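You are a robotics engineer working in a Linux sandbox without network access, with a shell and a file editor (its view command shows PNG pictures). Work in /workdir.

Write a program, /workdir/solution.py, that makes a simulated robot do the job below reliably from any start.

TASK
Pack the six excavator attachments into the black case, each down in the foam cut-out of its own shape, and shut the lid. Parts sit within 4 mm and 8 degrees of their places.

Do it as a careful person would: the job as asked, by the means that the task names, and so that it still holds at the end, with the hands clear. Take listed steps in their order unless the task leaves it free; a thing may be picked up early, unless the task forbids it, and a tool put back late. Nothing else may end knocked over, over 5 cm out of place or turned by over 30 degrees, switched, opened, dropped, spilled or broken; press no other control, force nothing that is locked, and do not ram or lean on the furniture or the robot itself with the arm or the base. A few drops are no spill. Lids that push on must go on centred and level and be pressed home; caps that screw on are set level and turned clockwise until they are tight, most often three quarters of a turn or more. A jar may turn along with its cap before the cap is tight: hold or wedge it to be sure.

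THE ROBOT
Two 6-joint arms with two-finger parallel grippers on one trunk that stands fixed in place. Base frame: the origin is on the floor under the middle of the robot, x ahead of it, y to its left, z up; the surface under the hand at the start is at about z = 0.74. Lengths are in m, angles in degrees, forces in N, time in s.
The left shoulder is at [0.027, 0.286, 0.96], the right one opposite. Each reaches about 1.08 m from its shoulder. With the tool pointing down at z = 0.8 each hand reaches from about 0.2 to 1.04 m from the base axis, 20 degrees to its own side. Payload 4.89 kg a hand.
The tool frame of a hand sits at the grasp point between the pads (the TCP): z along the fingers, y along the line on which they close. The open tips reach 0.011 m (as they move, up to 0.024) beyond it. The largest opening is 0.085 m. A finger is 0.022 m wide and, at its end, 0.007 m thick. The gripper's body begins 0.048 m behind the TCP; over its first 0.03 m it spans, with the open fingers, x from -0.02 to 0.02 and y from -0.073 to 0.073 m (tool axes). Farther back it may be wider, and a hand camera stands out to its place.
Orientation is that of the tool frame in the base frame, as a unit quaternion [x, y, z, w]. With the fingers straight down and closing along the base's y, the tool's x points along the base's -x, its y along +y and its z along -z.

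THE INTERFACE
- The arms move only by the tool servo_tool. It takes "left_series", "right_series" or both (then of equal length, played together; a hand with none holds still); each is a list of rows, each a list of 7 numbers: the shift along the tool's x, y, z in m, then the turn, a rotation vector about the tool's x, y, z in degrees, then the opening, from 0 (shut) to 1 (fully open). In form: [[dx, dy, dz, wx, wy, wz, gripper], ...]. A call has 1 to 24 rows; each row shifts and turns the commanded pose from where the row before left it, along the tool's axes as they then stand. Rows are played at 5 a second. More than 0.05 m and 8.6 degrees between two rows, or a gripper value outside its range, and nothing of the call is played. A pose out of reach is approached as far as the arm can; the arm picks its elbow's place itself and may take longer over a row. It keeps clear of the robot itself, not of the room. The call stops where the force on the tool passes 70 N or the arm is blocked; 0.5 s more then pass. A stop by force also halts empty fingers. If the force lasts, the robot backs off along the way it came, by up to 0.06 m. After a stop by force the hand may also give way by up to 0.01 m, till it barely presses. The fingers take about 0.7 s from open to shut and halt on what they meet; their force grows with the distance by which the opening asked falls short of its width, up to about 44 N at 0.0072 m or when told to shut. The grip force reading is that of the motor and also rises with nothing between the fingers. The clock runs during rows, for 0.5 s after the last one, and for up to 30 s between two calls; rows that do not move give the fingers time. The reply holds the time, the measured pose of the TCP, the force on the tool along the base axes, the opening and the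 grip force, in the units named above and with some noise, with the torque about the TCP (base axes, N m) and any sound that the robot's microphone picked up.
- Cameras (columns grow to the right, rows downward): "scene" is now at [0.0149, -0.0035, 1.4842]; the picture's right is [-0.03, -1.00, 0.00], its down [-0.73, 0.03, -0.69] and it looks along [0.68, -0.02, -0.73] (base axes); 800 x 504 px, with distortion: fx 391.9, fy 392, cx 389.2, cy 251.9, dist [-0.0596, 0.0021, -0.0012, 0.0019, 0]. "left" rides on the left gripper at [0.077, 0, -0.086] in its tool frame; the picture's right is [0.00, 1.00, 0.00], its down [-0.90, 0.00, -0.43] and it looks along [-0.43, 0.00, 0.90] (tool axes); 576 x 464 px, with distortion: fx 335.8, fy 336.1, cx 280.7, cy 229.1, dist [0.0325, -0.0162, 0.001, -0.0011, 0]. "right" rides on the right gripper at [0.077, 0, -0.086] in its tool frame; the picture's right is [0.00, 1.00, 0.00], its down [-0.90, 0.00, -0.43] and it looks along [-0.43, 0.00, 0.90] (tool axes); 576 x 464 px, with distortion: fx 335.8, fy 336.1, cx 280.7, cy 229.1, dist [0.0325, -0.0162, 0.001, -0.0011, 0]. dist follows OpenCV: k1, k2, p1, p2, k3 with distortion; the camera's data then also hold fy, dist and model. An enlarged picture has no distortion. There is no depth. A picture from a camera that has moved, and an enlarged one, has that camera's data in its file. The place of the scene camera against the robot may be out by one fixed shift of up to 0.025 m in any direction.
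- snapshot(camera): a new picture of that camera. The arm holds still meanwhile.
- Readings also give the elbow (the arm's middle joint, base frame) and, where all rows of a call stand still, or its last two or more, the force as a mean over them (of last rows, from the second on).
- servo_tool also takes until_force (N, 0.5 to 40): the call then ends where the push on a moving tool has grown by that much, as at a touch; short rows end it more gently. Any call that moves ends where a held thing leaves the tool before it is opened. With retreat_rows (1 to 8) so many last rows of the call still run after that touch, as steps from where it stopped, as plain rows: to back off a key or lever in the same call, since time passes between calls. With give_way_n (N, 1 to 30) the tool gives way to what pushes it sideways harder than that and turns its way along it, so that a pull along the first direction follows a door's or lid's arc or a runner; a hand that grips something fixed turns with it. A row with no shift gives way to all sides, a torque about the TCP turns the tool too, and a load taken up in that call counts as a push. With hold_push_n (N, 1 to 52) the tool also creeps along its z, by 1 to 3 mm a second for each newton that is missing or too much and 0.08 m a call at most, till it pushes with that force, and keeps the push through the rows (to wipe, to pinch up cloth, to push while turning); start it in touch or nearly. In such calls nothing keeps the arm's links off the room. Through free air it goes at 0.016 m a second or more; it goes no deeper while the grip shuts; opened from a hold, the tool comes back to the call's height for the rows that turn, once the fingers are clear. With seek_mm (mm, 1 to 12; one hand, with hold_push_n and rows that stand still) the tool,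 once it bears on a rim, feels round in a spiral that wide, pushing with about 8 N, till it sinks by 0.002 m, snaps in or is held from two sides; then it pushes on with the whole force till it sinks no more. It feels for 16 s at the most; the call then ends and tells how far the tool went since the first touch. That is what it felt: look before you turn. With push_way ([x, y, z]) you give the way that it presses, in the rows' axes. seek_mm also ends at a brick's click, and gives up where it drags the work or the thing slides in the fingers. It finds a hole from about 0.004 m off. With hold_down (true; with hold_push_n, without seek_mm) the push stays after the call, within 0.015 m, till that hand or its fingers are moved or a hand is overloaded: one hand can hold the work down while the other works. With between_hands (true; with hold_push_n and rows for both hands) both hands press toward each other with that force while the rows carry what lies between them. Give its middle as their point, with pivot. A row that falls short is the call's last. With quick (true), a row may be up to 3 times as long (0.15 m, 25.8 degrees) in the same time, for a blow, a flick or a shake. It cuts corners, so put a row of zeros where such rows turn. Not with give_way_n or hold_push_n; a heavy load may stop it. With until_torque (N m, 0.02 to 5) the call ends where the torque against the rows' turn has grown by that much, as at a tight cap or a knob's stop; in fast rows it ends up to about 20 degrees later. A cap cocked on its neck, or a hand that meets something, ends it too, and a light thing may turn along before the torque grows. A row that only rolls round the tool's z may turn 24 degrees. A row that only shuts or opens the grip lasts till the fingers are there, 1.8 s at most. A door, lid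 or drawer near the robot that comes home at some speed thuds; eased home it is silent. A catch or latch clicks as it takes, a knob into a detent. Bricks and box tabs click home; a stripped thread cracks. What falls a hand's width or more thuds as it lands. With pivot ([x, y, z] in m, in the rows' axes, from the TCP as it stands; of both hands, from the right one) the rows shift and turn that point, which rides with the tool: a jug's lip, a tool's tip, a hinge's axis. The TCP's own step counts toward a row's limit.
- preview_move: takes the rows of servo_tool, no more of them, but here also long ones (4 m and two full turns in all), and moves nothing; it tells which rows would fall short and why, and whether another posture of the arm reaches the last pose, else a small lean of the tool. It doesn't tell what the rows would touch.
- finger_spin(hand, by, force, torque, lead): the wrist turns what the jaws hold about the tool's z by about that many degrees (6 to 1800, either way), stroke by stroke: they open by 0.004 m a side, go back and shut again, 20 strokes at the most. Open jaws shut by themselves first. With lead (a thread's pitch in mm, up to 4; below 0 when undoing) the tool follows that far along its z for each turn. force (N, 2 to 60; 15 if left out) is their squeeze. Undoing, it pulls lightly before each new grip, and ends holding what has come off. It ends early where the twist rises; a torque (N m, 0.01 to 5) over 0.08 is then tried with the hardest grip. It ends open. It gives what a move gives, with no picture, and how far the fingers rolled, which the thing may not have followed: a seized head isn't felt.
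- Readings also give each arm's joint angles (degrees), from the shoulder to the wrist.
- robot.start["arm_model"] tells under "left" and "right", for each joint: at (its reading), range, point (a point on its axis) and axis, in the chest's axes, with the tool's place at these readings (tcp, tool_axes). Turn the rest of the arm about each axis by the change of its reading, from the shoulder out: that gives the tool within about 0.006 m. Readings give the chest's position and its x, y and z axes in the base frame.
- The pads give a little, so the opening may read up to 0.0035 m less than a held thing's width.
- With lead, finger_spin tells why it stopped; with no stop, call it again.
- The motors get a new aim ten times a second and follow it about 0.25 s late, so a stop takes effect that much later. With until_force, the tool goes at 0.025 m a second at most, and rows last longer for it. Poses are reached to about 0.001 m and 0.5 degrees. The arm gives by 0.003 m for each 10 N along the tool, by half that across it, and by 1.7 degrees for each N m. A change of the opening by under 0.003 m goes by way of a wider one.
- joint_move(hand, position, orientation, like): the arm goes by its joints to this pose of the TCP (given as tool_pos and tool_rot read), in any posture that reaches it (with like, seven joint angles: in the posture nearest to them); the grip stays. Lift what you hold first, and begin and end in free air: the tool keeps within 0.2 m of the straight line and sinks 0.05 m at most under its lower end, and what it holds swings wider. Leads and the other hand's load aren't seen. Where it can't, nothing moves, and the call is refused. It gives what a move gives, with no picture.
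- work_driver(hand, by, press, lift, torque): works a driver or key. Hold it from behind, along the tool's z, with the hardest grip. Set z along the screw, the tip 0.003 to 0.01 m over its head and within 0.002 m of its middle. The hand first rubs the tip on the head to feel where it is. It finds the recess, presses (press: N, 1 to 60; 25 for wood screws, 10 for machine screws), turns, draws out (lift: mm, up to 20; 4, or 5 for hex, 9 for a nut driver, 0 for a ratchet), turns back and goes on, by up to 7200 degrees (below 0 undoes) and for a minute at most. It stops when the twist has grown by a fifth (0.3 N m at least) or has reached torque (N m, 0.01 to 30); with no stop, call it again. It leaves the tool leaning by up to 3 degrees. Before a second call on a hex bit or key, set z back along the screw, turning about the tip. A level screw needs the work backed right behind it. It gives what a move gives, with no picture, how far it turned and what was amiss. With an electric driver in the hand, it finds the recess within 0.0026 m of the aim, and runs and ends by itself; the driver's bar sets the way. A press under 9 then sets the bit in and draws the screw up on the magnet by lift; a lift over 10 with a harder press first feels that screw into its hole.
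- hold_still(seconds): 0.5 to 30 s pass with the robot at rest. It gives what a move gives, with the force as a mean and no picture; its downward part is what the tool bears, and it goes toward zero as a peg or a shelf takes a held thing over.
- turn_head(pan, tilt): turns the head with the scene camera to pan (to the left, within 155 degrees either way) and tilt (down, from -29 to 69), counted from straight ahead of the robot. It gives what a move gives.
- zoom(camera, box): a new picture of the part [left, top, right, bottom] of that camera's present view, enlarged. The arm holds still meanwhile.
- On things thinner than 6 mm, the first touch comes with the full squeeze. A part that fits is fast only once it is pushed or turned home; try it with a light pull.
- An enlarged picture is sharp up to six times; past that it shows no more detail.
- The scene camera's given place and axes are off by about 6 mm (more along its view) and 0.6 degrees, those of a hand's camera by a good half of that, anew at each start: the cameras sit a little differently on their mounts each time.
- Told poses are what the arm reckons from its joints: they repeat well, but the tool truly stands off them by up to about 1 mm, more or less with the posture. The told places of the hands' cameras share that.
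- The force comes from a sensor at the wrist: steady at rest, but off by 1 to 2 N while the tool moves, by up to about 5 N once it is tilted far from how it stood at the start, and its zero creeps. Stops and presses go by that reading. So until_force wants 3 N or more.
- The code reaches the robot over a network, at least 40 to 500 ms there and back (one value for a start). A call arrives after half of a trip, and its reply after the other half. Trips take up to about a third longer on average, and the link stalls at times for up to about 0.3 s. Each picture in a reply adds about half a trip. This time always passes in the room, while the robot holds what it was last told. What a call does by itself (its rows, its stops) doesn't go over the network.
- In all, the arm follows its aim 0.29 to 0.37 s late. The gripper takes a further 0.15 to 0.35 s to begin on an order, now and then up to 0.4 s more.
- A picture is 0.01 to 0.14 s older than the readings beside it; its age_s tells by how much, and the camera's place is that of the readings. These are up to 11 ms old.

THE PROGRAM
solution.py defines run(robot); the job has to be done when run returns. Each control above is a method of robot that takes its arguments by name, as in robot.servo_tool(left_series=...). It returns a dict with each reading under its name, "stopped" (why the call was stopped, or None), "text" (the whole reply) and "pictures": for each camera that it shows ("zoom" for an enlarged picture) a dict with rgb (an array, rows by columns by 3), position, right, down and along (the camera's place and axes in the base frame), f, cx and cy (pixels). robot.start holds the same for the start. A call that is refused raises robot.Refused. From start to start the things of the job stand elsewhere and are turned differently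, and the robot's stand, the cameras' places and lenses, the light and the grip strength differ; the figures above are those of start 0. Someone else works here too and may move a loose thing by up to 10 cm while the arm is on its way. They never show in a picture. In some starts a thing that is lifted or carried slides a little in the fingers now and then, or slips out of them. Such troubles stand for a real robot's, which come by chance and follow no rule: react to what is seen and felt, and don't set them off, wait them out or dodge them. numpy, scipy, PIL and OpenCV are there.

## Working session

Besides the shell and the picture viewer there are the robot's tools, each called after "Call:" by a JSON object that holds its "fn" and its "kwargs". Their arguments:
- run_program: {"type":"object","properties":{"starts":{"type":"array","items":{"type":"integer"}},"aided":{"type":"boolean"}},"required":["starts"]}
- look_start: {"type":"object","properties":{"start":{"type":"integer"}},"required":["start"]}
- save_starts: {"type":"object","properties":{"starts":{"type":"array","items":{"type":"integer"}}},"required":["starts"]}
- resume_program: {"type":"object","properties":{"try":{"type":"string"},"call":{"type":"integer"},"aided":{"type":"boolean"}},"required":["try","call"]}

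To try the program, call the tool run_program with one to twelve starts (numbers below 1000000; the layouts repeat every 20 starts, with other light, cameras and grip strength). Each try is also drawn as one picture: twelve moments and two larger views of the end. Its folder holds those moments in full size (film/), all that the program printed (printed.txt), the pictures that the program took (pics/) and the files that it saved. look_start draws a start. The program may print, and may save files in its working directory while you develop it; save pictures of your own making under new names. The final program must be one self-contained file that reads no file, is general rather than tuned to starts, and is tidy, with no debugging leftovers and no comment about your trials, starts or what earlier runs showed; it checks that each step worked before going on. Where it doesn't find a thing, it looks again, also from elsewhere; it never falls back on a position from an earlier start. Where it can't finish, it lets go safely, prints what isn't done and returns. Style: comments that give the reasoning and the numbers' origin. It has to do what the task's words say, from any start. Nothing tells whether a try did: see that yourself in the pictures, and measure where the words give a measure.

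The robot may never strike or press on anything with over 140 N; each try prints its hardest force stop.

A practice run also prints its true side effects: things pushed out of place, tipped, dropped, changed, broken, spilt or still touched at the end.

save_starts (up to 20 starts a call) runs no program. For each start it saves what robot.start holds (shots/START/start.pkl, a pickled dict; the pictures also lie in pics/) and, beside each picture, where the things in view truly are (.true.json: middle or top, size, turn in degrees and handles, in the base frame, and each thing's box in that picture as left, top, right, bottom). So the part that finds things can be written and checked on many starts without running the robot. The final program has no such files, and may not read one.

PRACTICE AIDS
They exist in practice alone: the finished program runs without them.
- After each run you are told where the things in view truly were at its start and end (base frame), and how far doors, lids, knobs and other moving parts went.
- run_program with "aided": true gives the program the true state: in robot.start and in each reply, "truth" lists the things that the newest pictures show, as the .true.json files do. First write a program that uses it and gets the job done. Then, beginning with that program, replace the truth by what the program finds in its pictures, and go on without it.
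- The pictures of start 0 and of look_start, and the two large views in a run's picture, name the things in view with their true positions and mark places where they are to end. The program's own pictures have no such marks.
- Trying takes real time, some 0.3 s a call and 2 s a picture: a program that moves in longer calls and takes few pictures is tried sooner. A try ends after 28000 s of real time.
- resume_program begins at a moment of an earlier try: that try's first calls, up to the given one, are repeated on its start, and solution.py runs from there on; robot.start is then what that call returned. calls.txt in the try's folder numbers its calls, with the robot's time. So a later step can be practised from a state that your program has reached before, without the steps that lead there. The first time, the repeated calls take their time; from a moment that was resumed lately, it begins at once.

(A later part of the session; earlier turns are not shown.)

```bash
cd /workdir && cat src/30_arm.py src/40_motion.py
```

```text
# ------------------------------------------------------------------ the arms and their room

FULL_OPENING = 0.085
DOWN = frame(np.diag([-1.0, 1.0, -1.0]))  # the tool pointing down, its camera on the robot's side


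def tip_reach(opening):
    """How far the fingertips pass the TCP: the 57 mm links swing them from 24 mm (shut) to 11 mm (open)."""
    return 0.0243 - 0.057 + np.sqrt(0.057 ** 2 - (opening / 2 - 0.006) ** 2)


FINGER_BALLS = 20  # so many of the hand's balls, the first, are the fingers themselves


def hand_balls(opening):
    """Balls (x, y, z, radius) in the tool frame that cover the gripper, read off pictures of its sides."""
    u, t, k = opening / 2 / MM, tip_reach(opening) / MM, opening / FULL_OPENING
    balls = [(x, s * (u + y), t, 0) for s in (1, -1) for x in (-11, 11) for y in (0, 7)]
    balls += [(x, s * (u + 6.5), t - z, 7) for s in (1, -1) for x in (-5, 5) for z in (11, 24, 37)]
    for s in (1, -1):
        outer = np.linspace((u + 22, t - 48), (55 + 9 * k, -62 - 24 * k), 4)
        inner = np.linspace((u + 6, t - 46), (13, -76), 3)
        balls += [(0, s * y, z, 9) for y, z in outer]
        balls += [(x, s * y, z, 8) for y, z in inner for x in (-11, 11)]
        balls += [(0, s * 22, -85, 21)]
    balls += [(0, 0, -68, 21), (81, 0, -102, 21), (55, 0, -118, 10), (-42, 0, -95, 17), (-42, 0, -110, 17),
              (-41, 0, -177, 7)]
    balls += [(0, 0, z, 39.5) for z in range(-125, -270, -18)]
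    return np.array(balls) * MM


def finger_shape(opening):
    """The fingers as the hand's own camera sees them: what they may hide."""
    u, t = opening / 2 / MM, tip_reach(opening) / MM
    prisms = [box(-21, 21, -45, 45, -100, -47)]
    for s in (1, -1):
        prisms += [box(-11.2, 11.2, s * u, s * (u + 13), t - 42, t),
                   Prism("x", -20, 20, [(s * (u - 3), t - 40), (s * (u + 30), t - 38), (s * 75, -90), (s * 5, -75)])]
    return Shape(prisms, 1.0)


class Arm:
    """Closed-form kinematics of one arm in the posture it starts in: elbow up, wrist towards the robot."""

    def __init__(self, model, chest):
        point, axis = np.array(model["point"]) + chest, np.array(model["axis"])

        def across(a, b):
            return np.linalg.norm(np.cross(point[a] - point[b], axis[1]))
        self.shoulder = np.r_[point[0, :2], point[1, 2]]
        self.upper, self.fore = across(3, 1), across(4, 3)
        self.offset = (point[5] - point[0]) @ axis[1]
        self.wrist = abs((point[6] - point[5]) @ axis[5])
        self.tool = abs((np.array(model["tcp"]) + chest - point[5]) @ axis[6])

    def solve(self, tools):
        """For tool poses: reach to spare (m; below 0 if there is no sound posture), the last joint's
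        angle and balls that cover the wrist, the forearm and the elbow."""
        z = tools[:, :3, 2]
        centre = tools[:, :3, 3] - self.tool * z
        d = centre - self.shoulder
        radius = np.maximum(np.hypot(d[:, 0], d[:, 1]), 0.15)
        heading = np.arctan2(d[:, 1], d[:, 0]) - np.arcsin(self.offset / radius)
        ahead = np.c_[np.cos(heading), np.sin(heading), 0 * heading]
        left = np.c_[-np.sin(heading), np.cos(heading), 0 * heading]
        link = unit(np.cross(z, left))
        wrist2 = centre - self.wrist * link
        wrist1 = wrist2 - self.offset * left
        span = wrist1 - self.shoulder
        length = np.linalg.norm(span, axis=1)
        spare = self.upper + self.fore - length
        cosine = np.clip((self.upper ** 2 + length ** 2 - self.fore ** 2) / (2 * self.upper * length), -1, 1)
        way = unit(span)
        elbow = self.shoulder + self.upper * (way * cosine[:, None] + np.cross(way, left) * np.sqrt(1 - cosine ** 2)[:, None])
        roll = np.degrees(np.arctan2(-(tools[:, :3, 1] * link).sum(1), -(tools[:, :3, 0] * link).sum(1)))
        # Not sound: the last joint near its stop (175 degrees), the tool near the wrist's axis or folded
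        # back on the forearm, or the arm folded up close to the trunk.
        sound = ((np.abs(roll) < 170) & (np.abs((z * left).sum(1)) < 0.8) & (length > 0.25)
                 & ((z * unit(wrist1 - elbow)).sum(1) > -0.6) & ((link * ahead).sum(1) > -0.2))
        outward = -np.sign(self.offset) * left
        # Generous radii, since the wrist's sensor does not feel what these links touch: the housings
        # are 79 to 116 mm thick and stand 55 mm past their joints.
        chains = [(centre, wrist2 - 0.02 * link, 8, 0.048), (wrist2, wrist1 + 0.02 * outward, 9, 0.05),
                  (wrist1, elbow, 16, 0.061), (elbow, elbow - 0.16 * outward, 4, 0.065)]
        balls = [np.c_[a + (b - a) * t, np.full(len(z), r)] for a, b, n, r in chains for t in np.linspace(0, 1, n)]
        return np.where(sound, spare, -1.0), roll, np.stack(balls, 1)


class Obstacles:
    """Boxes (the bounds of prisms, each in its own frame) and the table's top."""

    def __init__(self, table_z, groups):
        self.table_z = table_z
        self.groups = []
        for pose, prisms in groups:
            lo, hi = (np.array([bound(p.corners, 0) for p in prisms]) for bound in (np.min, np.max))
            self.groups.append((inv(pose), (lo + hi) / 2, (hi - lo) / 2, lo.min(0), hi.max(0)))

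    def room(self, balls, enough=0.03):
        """The gap between each ball and the nearest obstacle; gaps over enough are not told apart."""
        flat_balls = balls.reshape(-1, 4)
        gap = np.minimum(flat_balls[:, 2] - flat_balls[:, 3] - self.table_z, enough)
        for to_local, middle, half, lo, hi in self.groups:
            p = carry(to_local, flat_balls[:, :3])
            near = np.flatnonzero(np.maximum(lo - p, p - hi).max(1) < flat_balls[:, 3] + enough)
            d = np.abs(p[near, None] - middle) - half
            distance = np.linalg.norm(np.maximum(d, 0), axis=2) + np.minimum(d.max(2), 0)
            gap[near] = np.minimum(gap[near], distance.min(1) - flat_balls[near, 3])
        return gap.reshape(balls.shape[:-1])


def placed(tools, balls):
    centres = np.einsum("nij,kj->nki", tools[:, :3, :3], balls[:, :3]) + tools[:, None, :3, 3]
    return np.concatenate([centres, np.broadcast_to(balls[:, 3:], centres.shape[:2] + (1,))], 2)


def grip_frame(grip, flip, lean):
    """The tool's pose in the part's frame. It may lean about the line on which the fingers close; the tips
    then go up by as much as their lower corner dips, and as far on, to keep the pads' touch centred."""
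    lean_sine = np.sin(np.radians(lean))
    return (flat(grip.x * MM, grip.y * MM, grip.z * MM, grip.direction - 90 + flip) @ DOWN
            @ shift(11 * MM * lean_sine, 0, -11 * MM * abs(lean_sine)) @ turn("y", lean) @ shift(z=-tip_reach(grip.width * MM)))


def grips_all_round(part):
    """Grips from every side, for a part that has toppled: (tool pose in the part's frame, width, penalty).
    They close like its usual grips, or across its thickness, wherever the pads find two faces opposite."""
    shape, centre = part.shape, part.shape.centre()
    steps = np.arange(-shape.radius - 0.02, shape.radius + 0.02, 1.5 * MM)
    grid = np.array(list(itertools.product(steps, [0], steps)))
    bases = [turn("z", t) @ flat(grip.x * MM, grip.y * MM, centre[2], grip.direction - 90)
             for grip in part.grips for t in part.turns if t < 180] + [shift(*centre) @ turn("x", 90)]
    for base in bases:
        ends = carry(base, grid - (0, 0.08, 0)), carry(base, grid + (0, 0.08, 0))
        # How far the part reaches to each side, along the closing line.
        faces = np.array([np.max([prism.crossing(*ends[::s]) for prism in shape.prisms], 0) * 0.16 - 0.08 for s in (1, -1)])
        for around, depth in itertools.product(range(0, 360, 15), (-10 * MM, -3 * MM, 4 * MM)):
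            tips = turn("y", around) @ shift(z=depth)
            x, _, z = carry(inv(tips), grid).T
            pad, passed = (np.abs(x) < 11 * MM) & (z < 0), (np.abs(x) < 14 * MM) & (z < 3 * MM)
            reach = faces[:, pad].max(1)
            touch = pad & (z > -37 * MM) & (faces > reach[:, None] - 1.1 * MM).all(0)  # the pads give that much
            area, width = touch.sum() * 1.5 ** 2, reach.sum()  # square mm, m
            if area < 60 or not 0.015 < width < 0.07 or (faces[:, passed].max(1) > reach + 3 * MM).any():
                continue
            off_centre = np.linalg.norm((grid[touch].mean(0) - carry(inv(base), centre))[::2])
            for flip in (0, 180):
                tool = base @ tips @ shift(0, (reach[0] - reach[1]) / 2, -tip_reach(width)) @ turn("z", flip)
                knuckles = placed(tool[None], hand_balls(width)[FINGER_BALLS:])
                if Obstacles(-1.0, [(np.eye(4), shape.prisms)]).room(knuckles).min() > 0:
                    yield tool, width, 200 / area + off_centre / 0.005


@lru_cache(None)
def landings(shape):
    """For a shape that is let go on a table: a tree of directions in it that may point down, and a cost for
    each, from the tilt that it ends in and from how far it falls. It tips until its centre sinks no more."""
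    arms = shape.corners - shape.centre()
    downs = ends = -sides(2000)[:, 2, :3]
    for step in np.radians(np.geomspace(3, 0.3, 200)):
        lowest = arms[(ends @ arms.T).argmax(1)]
        ends = unit(ends - step * unit(lowest - (lowest * ends).sum(1, keepdims=True) * ends))
    tilt, fall = np.degrees(np.arccos(np.clip([-ends[:, 2], (ends * downs).sum(1)], -1, 1)))
    return cKDTree(downs), (tilt + 30 * (tilt > 20)) / 5 + fall / 6


# ------------------------------------------------------------------ moving

class Setback(Exception):
    """A step did not work out. It can be tried again from what the cameras then show."""


def to_chart(tool, near_yaw):
    """A tool pose as place, yaw (the one nearest near_yaw) and lean. On straight lines in these six
    numbers a thing that is held level stays level."""
    turned = Rotation.from_matrix((tool @ DOWN)[:3, :3])
    yaw = near_yaw + wrap(2 * np.degrees(np.arctan2(*turned.as_quat()[2:])) - near_yaw)
    return np.r_[tool[:3, 3], yaw, np.degrees((Rotation.from_euler("z", -yaw, degrees=True) * turned).as_rotvec()[:2])]


def from_chart(q):
    zero = np.zeros(len(q))
    turned = (Rotation.from_rotvec(np.radians(np.c_[zero, zero, q[:, 3]]))
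              * Rotation.from_rotvec(np.radians(np.c_[q[:, 4:], zero])))
    tools = np.tile(np.eye(4), (len(q), 1, 1))
    tools[:, :3, :3], tools[:, :3, 3] = turned.as_matrix(), q[:, :3]
    return tools @ DOWN


def chart_line(a, b, step, degrees):
    count = max(np.linalg.norm((b - a)[:3]) / step, (abs(b[3] - a[3]) + np.linalg.norm((b - a)[4:])) / degrees)
    return np.linspace(a, b, 2 + int(count))


class Space:
    """The room that one hand has, with its fingers at some opening and perhaps a load: (pose in the tool, shape)."""

    def __init__(self, arm, obstacles, opening, load=None):
        self.arm, self.obstacles, self.balls = arm, obstacles, hand_balls(opening)
        if load is not None:
            points = carry(load[0], load[1].points[::12])
            self.balls = np.r_[self.balls, np.c_[points, np.zeros(len(points))]]

    def gaps(self, tools):
        """At each tool pose: the fingers' gap, that of all the rest, the reach to spare and the last joint's angle."""
        tools = np.reshape(tools, (-1, 4, 4))
        spare, roll, links = self.arm.solve(tools)
        gaps = self.obstacles.room(np.concatenate([placed(tools, self.balls), links], 1), 0.06)
        return gaps[:, :FINGER_BALLS].min(1), gaps[:, FINGER_BALLS:].min(1), spare, roll

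    def room(self, tools):
        """The least gap at each tool pose, or -1 where the arm cannot take it."""
        fingers, rest, spare, _ = self.gaps(tools)
        return np.where(spare > 3 * MM, np.minimum(fingers, rest), -1.0)

    def strain(self, tools):
        """How awkward each tool pose is, from 0 to infinite. The fingers are placed to 1 mm and may come that
        near to things; the rest needs 7 mm and should have 20. Spare reach leaves room for corrections."""
        fingers, rest, spare, roll = self.gaps(tools)
        cost = (np.maximum(0, 5 - fingers / MM) + np.maximum(0, 20 - rest / MM) * 0.6
                + np.maximum(0, 35 - spare / MM) * 0.2 + (roll / 130) ** 2)
        return np.where((fingers > 1 * MM) & (rest > 7 * MM) & (spare > 6 * MM), cost, np.inf).reshape(np.shape(tools)[:-2])

    def chart(self, tool):
        """The last joint does not turn full circle, so the yaw is counted the way that it turns."""
        return to_chart(tool, self.arm.solve(tool[None])[1][0])

    def route(self, start, goal, margin):
        """Corners, in the chart, of a short and low way that keeps margin off everything; None if there is none.
        Near ends that have less room it keeps as much as they have."""
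        ends = np.array([self.chart(start), self.chart(goal)])
        end_room = np.maximum(self.room([start, goal]), -0.01) - 1.5 * MM

        def clear(q):
            away = np.linalg.norm(q[:, None, :3] - ends[:, :3], axis=2)
            return self.room(from_chart(q)) >= np.minimum(margin, (end_room + 0.1 * away).min(1))

        def straight(a, b):
            return clear(chart_line(a, b, 0.012, 5)[1:]).all()
        if straight(*ends):
            return ends
        # The way is sought among places over and behind both ends and on a grid, each in three attitudes.
        places = [tool[:3, 3] + (0, 0, up) - back * tool[:3, 2] for tool in (start, goal)
                  for up, back in ((0.015, 0), (0.03, 0), (0.06, 0), (0.12, 0), (0, 0.04), (0, 0.1), (0, 0.2))]
        low = max(ends[:, 2].min(), self.obstacles.table_z + 0.06)
        heights = np.r_[low + np.array([0, 0.028, 0.05]), self.obstacles.table_z + np.array([0.17, 0.25, 0.33, 0.41])]
        places += itertools.product(np.arange(0.35, 1.0, 0.08), np.arange(-0.48, 0.5, 0.08), heights)
        nodes = np.array([np.r_[place, q[3:]] for q in (*ends, ends.mean(0)) for place in places])
        nodes = np.r_[ends, nodes[clear(nodes)]]
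        pairs = cKDTree(nodes[:, :3]).query_pairs(0.125, output_type="ndarray")
        d = np.abs(nodes[pairs[:, 0]] - nodes[pairs[:, 1]])
        keep = (d[:, :3].sum(1) < 1e-6) | (d[:, 3:].sum(1) < 1e-6) | (pairs[:, 0] < 2)
        pairs = np.r_[pairs[keep], [(end, k) for end in (0, 1) for k in range(2, len(nodes))
                                    if 0.125 < np.linalg.norm(nodes[k, :3] - ends[end, :3]) < 0.25] or np.zeros((0, 2), int)]
        d = np.abs(nodes[pairs[:, 0]] - nodes[pairs[:, 1]])
        # Height costs extra, since what slips out falls that far.
        graph = csr_matrix((np.linalg.norm(d[:, :3], axis=1) + 2 * d[:, 2] + d[:, 3:].sum(1) / 2000 + 0.005, pairs.T),
                           (len(nodes),) * 2)
        checked = set()
        while True:
            before = dijkstra(graph, directed=False, indices=0, return_predecessors=True)[1]
            if before[1] < 0:
                return None
            path = [1]
            while path[0]:
                path.insert(0, before[path[0]])
            legs = {tuple(sorted(leg)) for leg in zip(path, path[1:])} - checked
            checked |= legs
            blocked = [leg for leg in legs if not straight(*nodes[list(leg)])]
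            if not blocked:
                break
            for leg in blocked:
                graph[leg] = np.inf
        corners = [0]
        while corners[-1] < len(path) - 1:
            at = corners[-1]
            corners.append(next(k for k in range(len(path) - 1, at, -1) if k == at + 1 or straight(nodes[path[at]], nodes[path[k]])))
        return nodes[path][corners]


class Hand:
    def __init__(self, robot, name):
        self.robot, self.name = robot, name
        self.side = 1 if name == "left" else -1
        self.arm = Arm(robot.start["arm_model"][name], np.array(robot.start["chest position"]))
        self.read(robot.start)
        self.aim, self.asked = self.pose, min(self.opening, FULL_OPENING)
        self.camera = Camera(name, robot.start["pictures"][name], self.pose)
        self.track = []  # the places that it has been sent to

    def read(self, reply):
        self.pose = frame(Rotation.from_quat(reply[self.name + "_tool_rot"]).as_matrix(), reply[self.name + "_tool_pos"])
        self.opening = reply[self.name + "_opening"]

    def play(self, tools, openings=None, **options):
        """One row for each tool pose, and one more to come to rest. Tells whether it got to the last."""
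        openings = [self.asked] * len(tools) if openings is None else list(openings)
        steps = list(zip([*tools, tools[-1]], [*openings, openings[-1]]))
        for first in range(0, len(steps), 24):
            rows = []
            for tool, self.asked in steps[first:first + 24]:
                step = untwist(inv(self.aim) @ tool)
                # What passes a row's limits (50 mm, 8.6 degrees) is left to the next row.
                step /= max(1, np.linalg.norm(step[:3]) / 0.0495, np.linalg.norm(step[3:]) / np.radians(8.5))
                rows.append([*step[:3].tolist(), *np.degrees(step[3:]).tolist(), min(1.0, float(self.asked) / FULL_OPENING)])
                self.aim = self.aim @ twist(step)
                self.track.append(tool[:2, 3])
            reply = self.robot.servo_tool(**{self.name + "_series": rows}, **options)
            self.read(reply)
            # Rows count from the last aim, which the arm meets to 1 mm and 0.5 degrees. If it is
            # farther off, or was stopped, the aim is taken from the readings.
            distance, angle = apart(self.pose, self.aim)
            self.aim = frame((self.pose if angle > 0.7 else self.aim)[:3, :3],
                             (self.pose if distance > 1.3 * MM or reply["stopped"] else self.aim)[:3, 3])
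            if reply["stopped"] or distance > 0.012 or angle > 3 or "leant on" in reply["text"]:
                return False
        return True

    def move(self, tool, step=0.04, **options):
        """A short, straight move."""
        start = to_chart(self.aim, 0)
        return self.play(from_chart(chart_line(start, to_chart(tool, start[3]), step, 8)[1:]), **options)

    def travel(self, goal, space, margin=0.02, step=0.04):
        corners = space.route(self.aim, goal, margin)
        if corners is None:
            raise Setback(f"the {self.name} hand has no free way")
        for a, b in zip(corners, corners[1:]):
            if not self.play(from_chart(chart_line(a, b, step, 8)[1:])):
                raise Setback(f"the {self.name} hand was stopped on its way")

    def fingers(self, opening):
        """Opens or shuts, and gives the fingers time: they start late by up to 0.75 s."""
        self.play([self.aim] * 3, [opening] * 3)

    def holding(self):
        """Shut fingers that are still apart have a part between them: the thinnest hold is 22 mm."""
        return self.asked == 0 and self.opening > 8 * MM

    def look(self, points=None):
        picture = self.robot.zoom(camera=self.name, box=self.camera.box(self.pose, points))["pictures"]["zoom"]
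        return View(picture, self.camera, [(self.pose, finger_shape(self.opening))])

    def boxes(self):
        """The hand, wrist and forearm as obstacles for the other hand."""
        links = self.arm.solve(self.pose[None])[2][0]
        groups = [placed(self.pose[None], hand_balls(self.opening))[0]] + np.array_split(links, 8)
        bounds = [np.c_[(g[:, :3] - g[:, 3:]).min(0), (g[:, :3] + g[:, 3:]).max(0)] / MM for g in groups]
        return [box(*b.ravel()) for b in bounds]
```

```bash
cd /workdir && sed -n 1,330p src/50_job.py
```

```text
# ------------------------------------------------------------------ the job

HIGH = 0.41  # over the table: the hands are then 13 cm above the open lid
STAND_OFF = 0.055  # from a grip back to where the hand looks at the part; the tips are over the tallest part
REACH_IN, LET_GO = 14 * MM, 6 * MM  # how much wider than a part the fingers go round it and leave it
LEANS = (0, 5, -5, 10, -10, 15, -15, 20, -20, 25, -25, 30, -30)
# Where there is no room to come square on, the pads may meet a part askew: it rights itself as they close.
CANTS = (0, 4, -4, 8, -8)
# The tool tipped every way, up to where the gripper's body would meet the table.
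TIPPED = np.array([turn("z", way) @ turn("y", tip) @ turn("z", -way) @ DOWN
                   for tip in (0, 20, 35, 45, 52, 58, 64, 70) for way in range(0, 360, 30)])
RELAY_COST = 7.0  # setting a part down to take it anew counts as much as a gap of 8 mm in place of 20
# Places from which a hand looks over its half of the table: x, y to its own side, height, lean to the middle.
LOOKOUTS = [(0.66, 0.34, HIGH, 0), (0.66, 0.17, HIGH, 10), (0.8, 0.33, 0.34, 12), (0.48, 0.2, HIGH, 0),
            (0.55, 0.48, HIGH, 0)]

# A way to move a part: the tool's poses at both ends, the part's pose in the tool, and whether it is
# only set down on the table, to be taken anew. Failures are counted under key.
Move = namedtuple("Move", "cost hand key width pick place held relay")


def lid_sweep(case, start, edge, slopes, swivel):
    """Lid angles, tool poses and openings that take the lid down with an edge (0: front, 1 or -1: a side) loose
    between the fingers. One finger pushes it until its own weight takes over, at about 70 degrees; then it rests
    on the other's pad. slopes are the tool's angles to the lid when that is open, half shut and shut: at the end
    the lower pad is a ramp, which lets the edge down as it draws away. swivel brings the start within reach."""
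    rests = np.array([(0, 0), (7.5, 0), (LIP[2] - LID_FRONT, LIP[4])]) * MM  # wall and lip: inwards, upwards
    if edge == 0:  # the lip lets the fingertip stay outside the case, and go on 4 mm past the end
        origin, last, depths = shift(y=LID_FRONT * MM), -1.1, ((3, 16), (-1 * MM, 15 * MM))
    else:  # the fingertip has to leave the gap when that is 7 mm
        origin, last = flat(edge * RIM_OUTSIDE[0] * MM, -0.17, 0, edge * 90), 2.4
        rests, depths = rests[:2], ((3, 6, 18), (5 * MM, 14 * MM, 22 * MM))
    # The last rows are 1 mm long, so that the lid comes home without a thud.
    angles = np.r_[np.arange(start, last + 11, -2.5), last + np.arange(10, 3, -1), last + np.linspace(3, 0, 13)]
    pads, needs = [], []  # the lower fingertip's frame, and the opening that the lid needs from there
    for angle in angles:
        slope = np.radians(np.interp(angle, (last, 55, LID_OPEN), slopes[::-1]))
        aside = swivel * np.sin(np.radians(min(angle, 90))) ** 2
        along, across = np.array([np.cos(slope), -np.sin(slope)]), np.array([np.sin(slope), np.cos(slope)])
        top = np.array([0, LID_THICK * MM])
        under = (rests @ across).min() - np.interp(angle, (75, 90), (0, 4 * MM))
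        depth = max(0, top @ along) + np.interp(angle, *depths)
        corner = depth + 11 * MM * abs(np.sin(np.radians(aside)))  # the deeper corner of a fingertip
        over = max(top @ across, (top[1] + corner * np.sin(slope)) / np.cos(slope))  # the top's edge or its face
        pad = frame(np.c_[(-1, 0, 0), (0, *across), (0, *along)], (0, *(along * depth + across * under)))
        pads.append(lid_frame(case, angle) @ origin @ pad @ turn("y", aside))
        needs.append(over - under + 6 * MM)
    outwards = -(case @ origin)[:3, 1]
    pads += [shift(*outwards * away) @ shift(z=-abs(edge) * min(away, 6 * MM)) @ pads[-1] for away in np.arange(1, 17) * MM]
    angles = np.r_[angles, np.zeros(16)].clip(0)
    # The opening changes once at most: small changes go by way of a wider one, which would drop the edge.
    early, late = np.max(needs, where=angles[:len(needs)] >= min(start, 48), initial=0), max(needs)
    openings = np.where((angles > 58) & (late - early > 6 * MM), early, late)
    return angles, np.array([pad @ shift(0, o / 2, -tip_reach(o)) for pad, o in zip(pads, openings)]), openings


class Job:
    def __init__(self, robot):
        self.robot = robot
        self.hands = [Hand(robot, name) for name in HANDS]
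        self.head = Camera("scene", robot.start["pictures"]["scene"])
        self.table_z, self.case, self.lid = TABLE_Z, None, LID_OPEN
        self.packed = {}  # the poses, in the case, of the parts that are down in it
        self.where = {}  # the poses of the other parts, as last seen
        self.trodden = []  # places where parts have lain: there is table under and between them
        self.trail = defaultdict(list)  # for each part, the places where it has lain or been carried
        self.failures = Counter()  # of (part, hand, grip)

    # -------------------------------------------------------------- what stands where

    def things(self, but=None, packed=True):
        """(pose, shape) of the lid and of the parts."""
        poses = {**self.where, **{name: self.case @ pose for name, pose in self.packed.items() if packed}}
        return [(lid_frame(self.case, self.lid), LID)] + [
            (poses[p.name], p.shape) for p in PARTS if p.name in poses and p is not but]

    def obstacles(self, hand, but=None, lid=True):
        """What hand has to keep off. With None for hand, the other arm is left out: it will make way."""
        other = [(np.eye(4), h.boxes()) for h in self.hands if hand not in (h, None)]
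        if self.case is None:  # then anything up to the lid's height may be anywhere
            return Obstacles(self.table_z + 0.27, other)
        return Obstacles(self.table_z, other + [(self.case, BASE_BOXES)]
                         + [(lid_frame(self.case, self.lid), LID_BOXES)] * lid
                         + [(pose, shape.prisms) for pose, shape in self.things(but)[1:]])

    def space(self, hand, but=None, load=None):
        return Space(hand.arm, self.obstacles(hand, but), hand.opening, load)

    def rest(self, hand):
        """Takes a hand up and out to its own side."""
        pose = flat(0.42, 0.56 * hand.side, self.table_z + HIGH, -45 * hand.side) @ DOWN
        if apart(hand.pose, pose)[0] > 0.02:
            hand.travel(pose, self.space(hand), 0.03, 0.048)

    def make_way(self, hand):
        for other in self.hands:
            if other is not hand:
                self.rest(other)

    # -------------------------------------------------------------- looking

    def head_view(self):
        corners = [(*(WORK_MIDDLE + (WORK_HALF - 0.06) * s), self.table_z + z)
                   for s in itertools.product((1, -1), repeat=2) for z in (0, 0.05)]
        picture = self.robot.zoom(camera="scene", box=self.head.box(np.eye(4), corners))["pictures"]["zoom"]
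        return View(picture, self.head)

    def table_views(self):
        """Pictures of the table from one place after another, for as long as they are asked for."""
        yield self.head_view()
        for x, y, height, lean in LOOKOUTS:
            for hand in self.hands:
                pose = flat(x, y * hand.side, self.table_z + height, -90 * hand.side) @ DOWN @ turn("y", -lean)
                if y < 0.3 or self.case is not None:
                    self.make_way(hand)
                space = self.space(hand)
                if space.room(pose)[0] > 0.025:
                    hand.travel(pose, space, 0.03, 0.048)
                    yield hand.look()

    def views_of(self, points, distances):
        """Pictures of these points: up to three from each hand, the nearer first, with as many of them in
        sight and the hand turned as many ways as can be."""
        middle, blockers = points.mean(0), self.things()[:1]
        for hand in sorted(self.hands, key=lambda h: np.linalg.norm(h.pose[:3, 3] - middle)):
            space, fingers, best = Space(hand.arm, self.obstacles(None), hand.opening), finger_shape(hand.opening), {}
            for yaw, lean, distance in itertools.product(range(-150, 151, 30), (0, 15, -15), distances):
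                tool = turn("z", yaw) @ DOWN @ turn("y", lean)
                # The points go a little above the picture's middle, clear of the fingers.
                tool[:3, 3] = middle - carry(tool @ hand.camera.mount, (0, -0.12 * distance, distance))
                if space.room(tool)[0] > 0.04:
                    pixels = hand.camera.pixels(tool, points)
                    shown = ((pixels > 0) & (pixels < hand.camera.size)).all(1) & ~hidden(
                        points, (tool @ hand.camera.mount)[:3, 3], blockers + [(tool, fingers)])
                    if yaw not in best or shown.mean() - 0.3 * distance > best[yaw][0]:
                        best[yaw] = shown.mean() - 0.3 * distance, tool

            def merit(yaws):
                return 2 * min(best[yaw][0] for yaw in yaws) - abs(np.exp(1j * np.radians(yaws)).mean())
            for yaw in sorted(max(itertools.combinations(best, min(3, len(best))), key=merit) if best else (),
                              key=lambda yaw: yaw * hand.side):
                self.make_way(hand)
                hand.travel(best[yaw][1], self.space(hand), 0.035, 0.048)
                yield hand.look(middle + 1.5 * (points - middle))

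    def case_views(self):
        grid = itertools.product(np.linspace(-0.14, 0.14, 9), np.linspace(-0.09, 0.09, 7), [FOAM * MM])
        return self.views_of(carry(self.case, list(grid)), (0.29, 0.36))

    def case_in(self, view, near=None):
        result = find_case(view, Foam(self.packed), self.table_z, near)
        return result.pose if result.support > 0.55 and result.seen > 200 else None

    def follow_case(self, view, guess, blockers=()):
        """The case's pose as a close picture shows it. It is light and may have been nudged."""
        result = fit([view], Foam(self.packed), guess, spread((1.5, 1.5, 0.5), (0.1, 0.1, 0.5)), 3 * MM,
                     [*self.things(packed=False), *blockers])
        if result.support < 0.58 or apart(result.pose, guess)[0] > 4 * MM:
            raise Setback("the case is not where it was")
        if apart(result.pose, self.case)[0] > 2 * MM:  # less may be the arm's own error
            self.case = level(result.pose, self.table_z)
        return result.pose

    def survey(self):
        """Finds the case, measures it and the cameras' places, and notes the parts that were in sight."""
        for hand in self.hands:
            hand.move(shift(z=max(0.0, self.table_z + HIGH - hand.pose[2, 3])) @ hand.aim)
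        views, cases = [], []
        for view in self.table_views():
            views.append(view)
            cases.append(self.case_in(view))
            if len(views) >= 3 and any(case is not None for case in cases):
                break
        else:
            raise Setback("the open case was not found")
        self.case = level([case for case in cases if case is not None][-1], self.table_z)
        sightings = []
        for view in self.case_views():
            case = self.case_in(view, self.case)
            if case is not None:
                sightings.append((view, fit([view], Foam(self.packed), case, spread(5, 2), 2 * MM, self.things()).pose))
        # If the case was moved meanwhile, only the later pictures count.
        sightings = [(view, pose) for view, pose in sightings if apart(pose, sightings[-1][1])[0] < 0.02]
        if len(sightings) < 3:
            raise Setback("the case could not be measured")
        self.case = calibrate(sightings, self.table_z)
        self.table_z = self.case[2, 3]
        if cases[0] is not None:
            self.head.fix = inv(views[0].told) @ self.case @ inv(cases[0]) @ views[0].pose
        for part in PARTS:
            finds = [find for find in (self.sight(view, part) for view in views) if find]
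            if finds:
                self.where[part.name] = max(finds, key=lambda f: f.merit).pose

    def sight(self, view, part, middle=WORK_MIDDLE, half=WORK_HALF):
        """The part as this picture shows it standing upright, or None."""
        lid = self.things()[:1]
        finds = [find_part(view, part, place, self.case, lid)[0] for place in blobs(view, part, self.case, lid, middle, half)[:4]]
        finds = [f for f in finds if f.merit > 1.0 and f.support > 0.55 and tilt_of(f.pose) < 15]
        return max(finds, key=lambda f: f.merit, default=None)

    def inspect(self, part, place):
        """Looks closely at a place for the part, however it may lie. A wrong pose may fit one picture, but not three."""
        around = np.r_[ring(*place, part.shape.radius + 0.015), ring(*place, 0.02)]
        views = list(itertools.islice(self.views_of(np.insert(around, 2, self.table_z + 0.025, 1), (0.2, 0.26)), 3))
        lid = self.things()[:1]
        finds = [(find.merit, find.pose) for view in views for spot in blobs(view, part, self.case, lid, place, 0.11)[:2]
                 for find in find_part(view, part, spot, self.case, lid, any_way=True) if find.merit > 0.8]
        fits = [refine(views, part, pose, self.case, self.things()) for _, pose in leading(finds, 8, 10, 0.008)]
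        best = max(fits, key=lambda f: f.support - tilt_of(f.pose) / 2500, default=None)
        if best and best.support > 0.55:
            self.where[part.name] = best.pose

    def lost(self):
        return [part for part in PARTS if part.name not in self.packed and part.name not in self.where]

    def search(self):
        """Looks from place after place until it is known where every part is. A part that fell may have
        toppled, so patches of its colour are looked at closely, if within a bounce or a roll of its trail."""
        tried = defaultdict(list)
        for view in itertools.chain(self.table_views(), self.case_views()):
            for part in self.lost():
                find = self.sight(view, part)
                if find and (find.merit > 1.15 or not self.trail[part.name]):
                    self.where[part.name] = find.pose
                    continue
                places = blobs(view, part, self.case, self.things()[:1], WORK_MIDDLE, WORK_HALF)
                for place in sorted(places, key=lambda p: nearest(p, self.trail[part.name])):
                    if part in self.lost() and nearest(place, self.trail[part.name]) < 0.16 and nearest(place, tried[part.name]) > 0.04:
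                        tried[part.name].append(place)
                        self.inspect(part, place)
            if not self.lost():
                return

    def seated(self, view, case, part):
        """The part's pose in the case if the picture shows it down in its cut-out, within the 4 mm and 8 degrees
        asked for; else None. An empty cut-out has much the same edges, so the colour counts too."""
        seat, blockers = case @ part.seat, self.things(part) + [(case, BASE)]
        result = fit([view], part.shape, seat, spread(1.5, (2, 2, 3)), 3 * MM, blockers)
        likeness, _ = Clues(view, part, seat[:2, 3], case, self.things()[:1]).judge(result.pose)
        distance, angle = apart(result.pose, seat)
        if (result.support + 0.3 * likeness > 0.75 and distance < 3.2 * MM
                and (tilt_of(result.pose) if part.name == "magnet" else angle) < 6):
            return inv(case) @ fit([view], part.shape, seat, spread((1, 1, 0.1), (0.1, 0.1, 2)), 2.5 * MM, blockers).pose
        return None

    def review(self):
        """Looks where the case stands now and which parts are down in it."""
        confirmed, seen = {}, False
        for view in self.case_views():
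            case = self.case_in(view, self.case)
            if case is not None:
                with suppress(Setback):
                    case, seen = self.follow_case(view, level(case, self.table_z)), True
                    poses = {part.name: self.seated(view, case, part) for part in PARTS if part.name not in self.where}
                    confirmed.update({name: pose for name, pose in poses.items() if pose is not None})
            if seen and confirmed.keys() >= self.packed.keys():
                break
        if not seen:
            raise Setback("the case is not where it was")
        self.packed = confirmed

    # -------------------------------------------------------------- choosing a move

    def rate(self, part, pose, taking, cants=(0,)):
        """For each hand, grip, flip and lean: the tool's pose to take the part from pose or to leave it
        there, and how awkward that is."""
        obstacles, tools, costs = self.obstacles(None, part), [], []
        for hand, grip in itertools.product(self.hands, part.grips):
            space = Space(hand.arm, obstacles, grip.width * MM + (REACH_IN if taking else LET_GO))
            grips = np.array([grip_frame(grip, flip, lean) for flip in (0, 180) for lean in LEANS])
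            tips = shift(z=tip_reach(grip.width * MM))
            at = np.array([pose @ turn("z", t) @ grips @ tips @ turn("x", cant) @ inv(tips) for t in part.turns for cant in cants])
            stages = [at, shift(z=0.02) @ at, at @ shift(z=-STAND_OFF) if taking else shift(z=0.04) @ at]
            cost = space.strain(stages).max(0) + 1.2 * np.abs(np.resize(cants, (len(at), 1)))
            best = cost.argmin(0), np.arange(len(grips))
            tools += list(at[best])
            costs += list(cost[best])
        return np.array(tools), np.array(costs)

    def bias(self, hand, pick):
        """A hand keeps to its own side, and to where it already stands."""
        distance, angle = apart(pick @ shift(z=-STAND_OFF), hand.pose)
        return 2 - 4 * hand.side * pick[1, 3] - 2 * (distance < 0.03 and angle < 12)

    def spots(self, part):
        """Places on free table, where both hands reach well, at which the part could be set down."""
        known = np.r_[self.trodden or np.zeros((0, 2)), carry(self.case, BASE.corners * 0.8)[:, :2],
                      np.reshape([pose[:2, 3] for pose in self.where.values()], (-1, 2))]
        grid = np.array(list(itertools.product(np.arange(0.4, 0.9, 0.02), np.arange(-0.5, 0.5, 0.02))))
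        grid = grid[within(cv2.convexHull(known.astype(np.float32))[:, 0], grid)]
        # A ball on the table stands for the part; it keeps 25 mm from other things, for the fingers.
        obstacles = self.obstacles(None, part)
        obstacles.table_z = 0.0
        grid = grid[obstacles.room(np.c_[grid, np.tile((self.table_z + 0.03, part.shape.radius + 0.025), (len(grid), 1))]) > 0]
        return [place for _, place in leading([(-abs(y) - max(x, 0.55), shift(x, y, self.table_z)) for x, y in grid], 8, distance=0.08)]

    def level_moves(self, part):
        """The best move to the cut-out, and, if that is awkward, moves to spots from which it goes better."""
        holds = list(itertools.product(self.hands, part.grips, (0, 180), LEANS))
        keys = [(part.name, hand.name, grip) for hand, grip, _, _ in holds]
        # Leaning pads touch less of the part.
        own = np.array([grip.penalty + lean ** 2 / 150 + 4 * self.failures[key] for key, (_, grip, _, lean) in zip(keys, holds)])
        picks, to_pick = self.rate(part, self.where[part.name], True, CANTS)
        to_pick += own + [self.bias(hand, pick) for (hand, *_), pick in zip(holds, picks)]
        if np.isinf(to_pick).all():
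            return []

        def best(places, costs, relay):
            k = costs.argmin()
            hand, grip, flip, lean = holds[k]
            return Move(costs[k], hand, keys[k], grip.width * MM, picks[k], places[k], inv(grip_frame(grip, flip, lean)), relay)
        places, to_place = self.rate(part, self.case @ part.seat, False)
        moves = [best(places, to_pick + to_place, False)]
        if moves[0].cost > to_pick.min() + (own + to_place).min() + RELAY_COST:
            for spot, yaw in itertools.product(self.spots(part), np.arange(0, 360 / len(part.turns), 45)):
                tools, at_spot = self.rate(part, spot @ turn("z", yaw), True)
                moves.append(best(tools, to_pick + at_spot + RELAY_COST + (own + at_spot + to_place).min(), True))
        return moves

    def turning_moves(self, part):
        """Moves for a part that has toppled: it is gripped as it lies, turned as far towards upright as the
        hand can go, and let go on its edge so that it tips the rest of the way."""
        pose, obstacles, table = self.where[part.name], self.obstacles(None, part), Obstacles(self.table_z, [])
        directions, landing = landings(part.shape)
        options = []
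        for k, (tool, width, penalty) in enumerate(grips_all_round(part)):
            pick = pose @ tool
```

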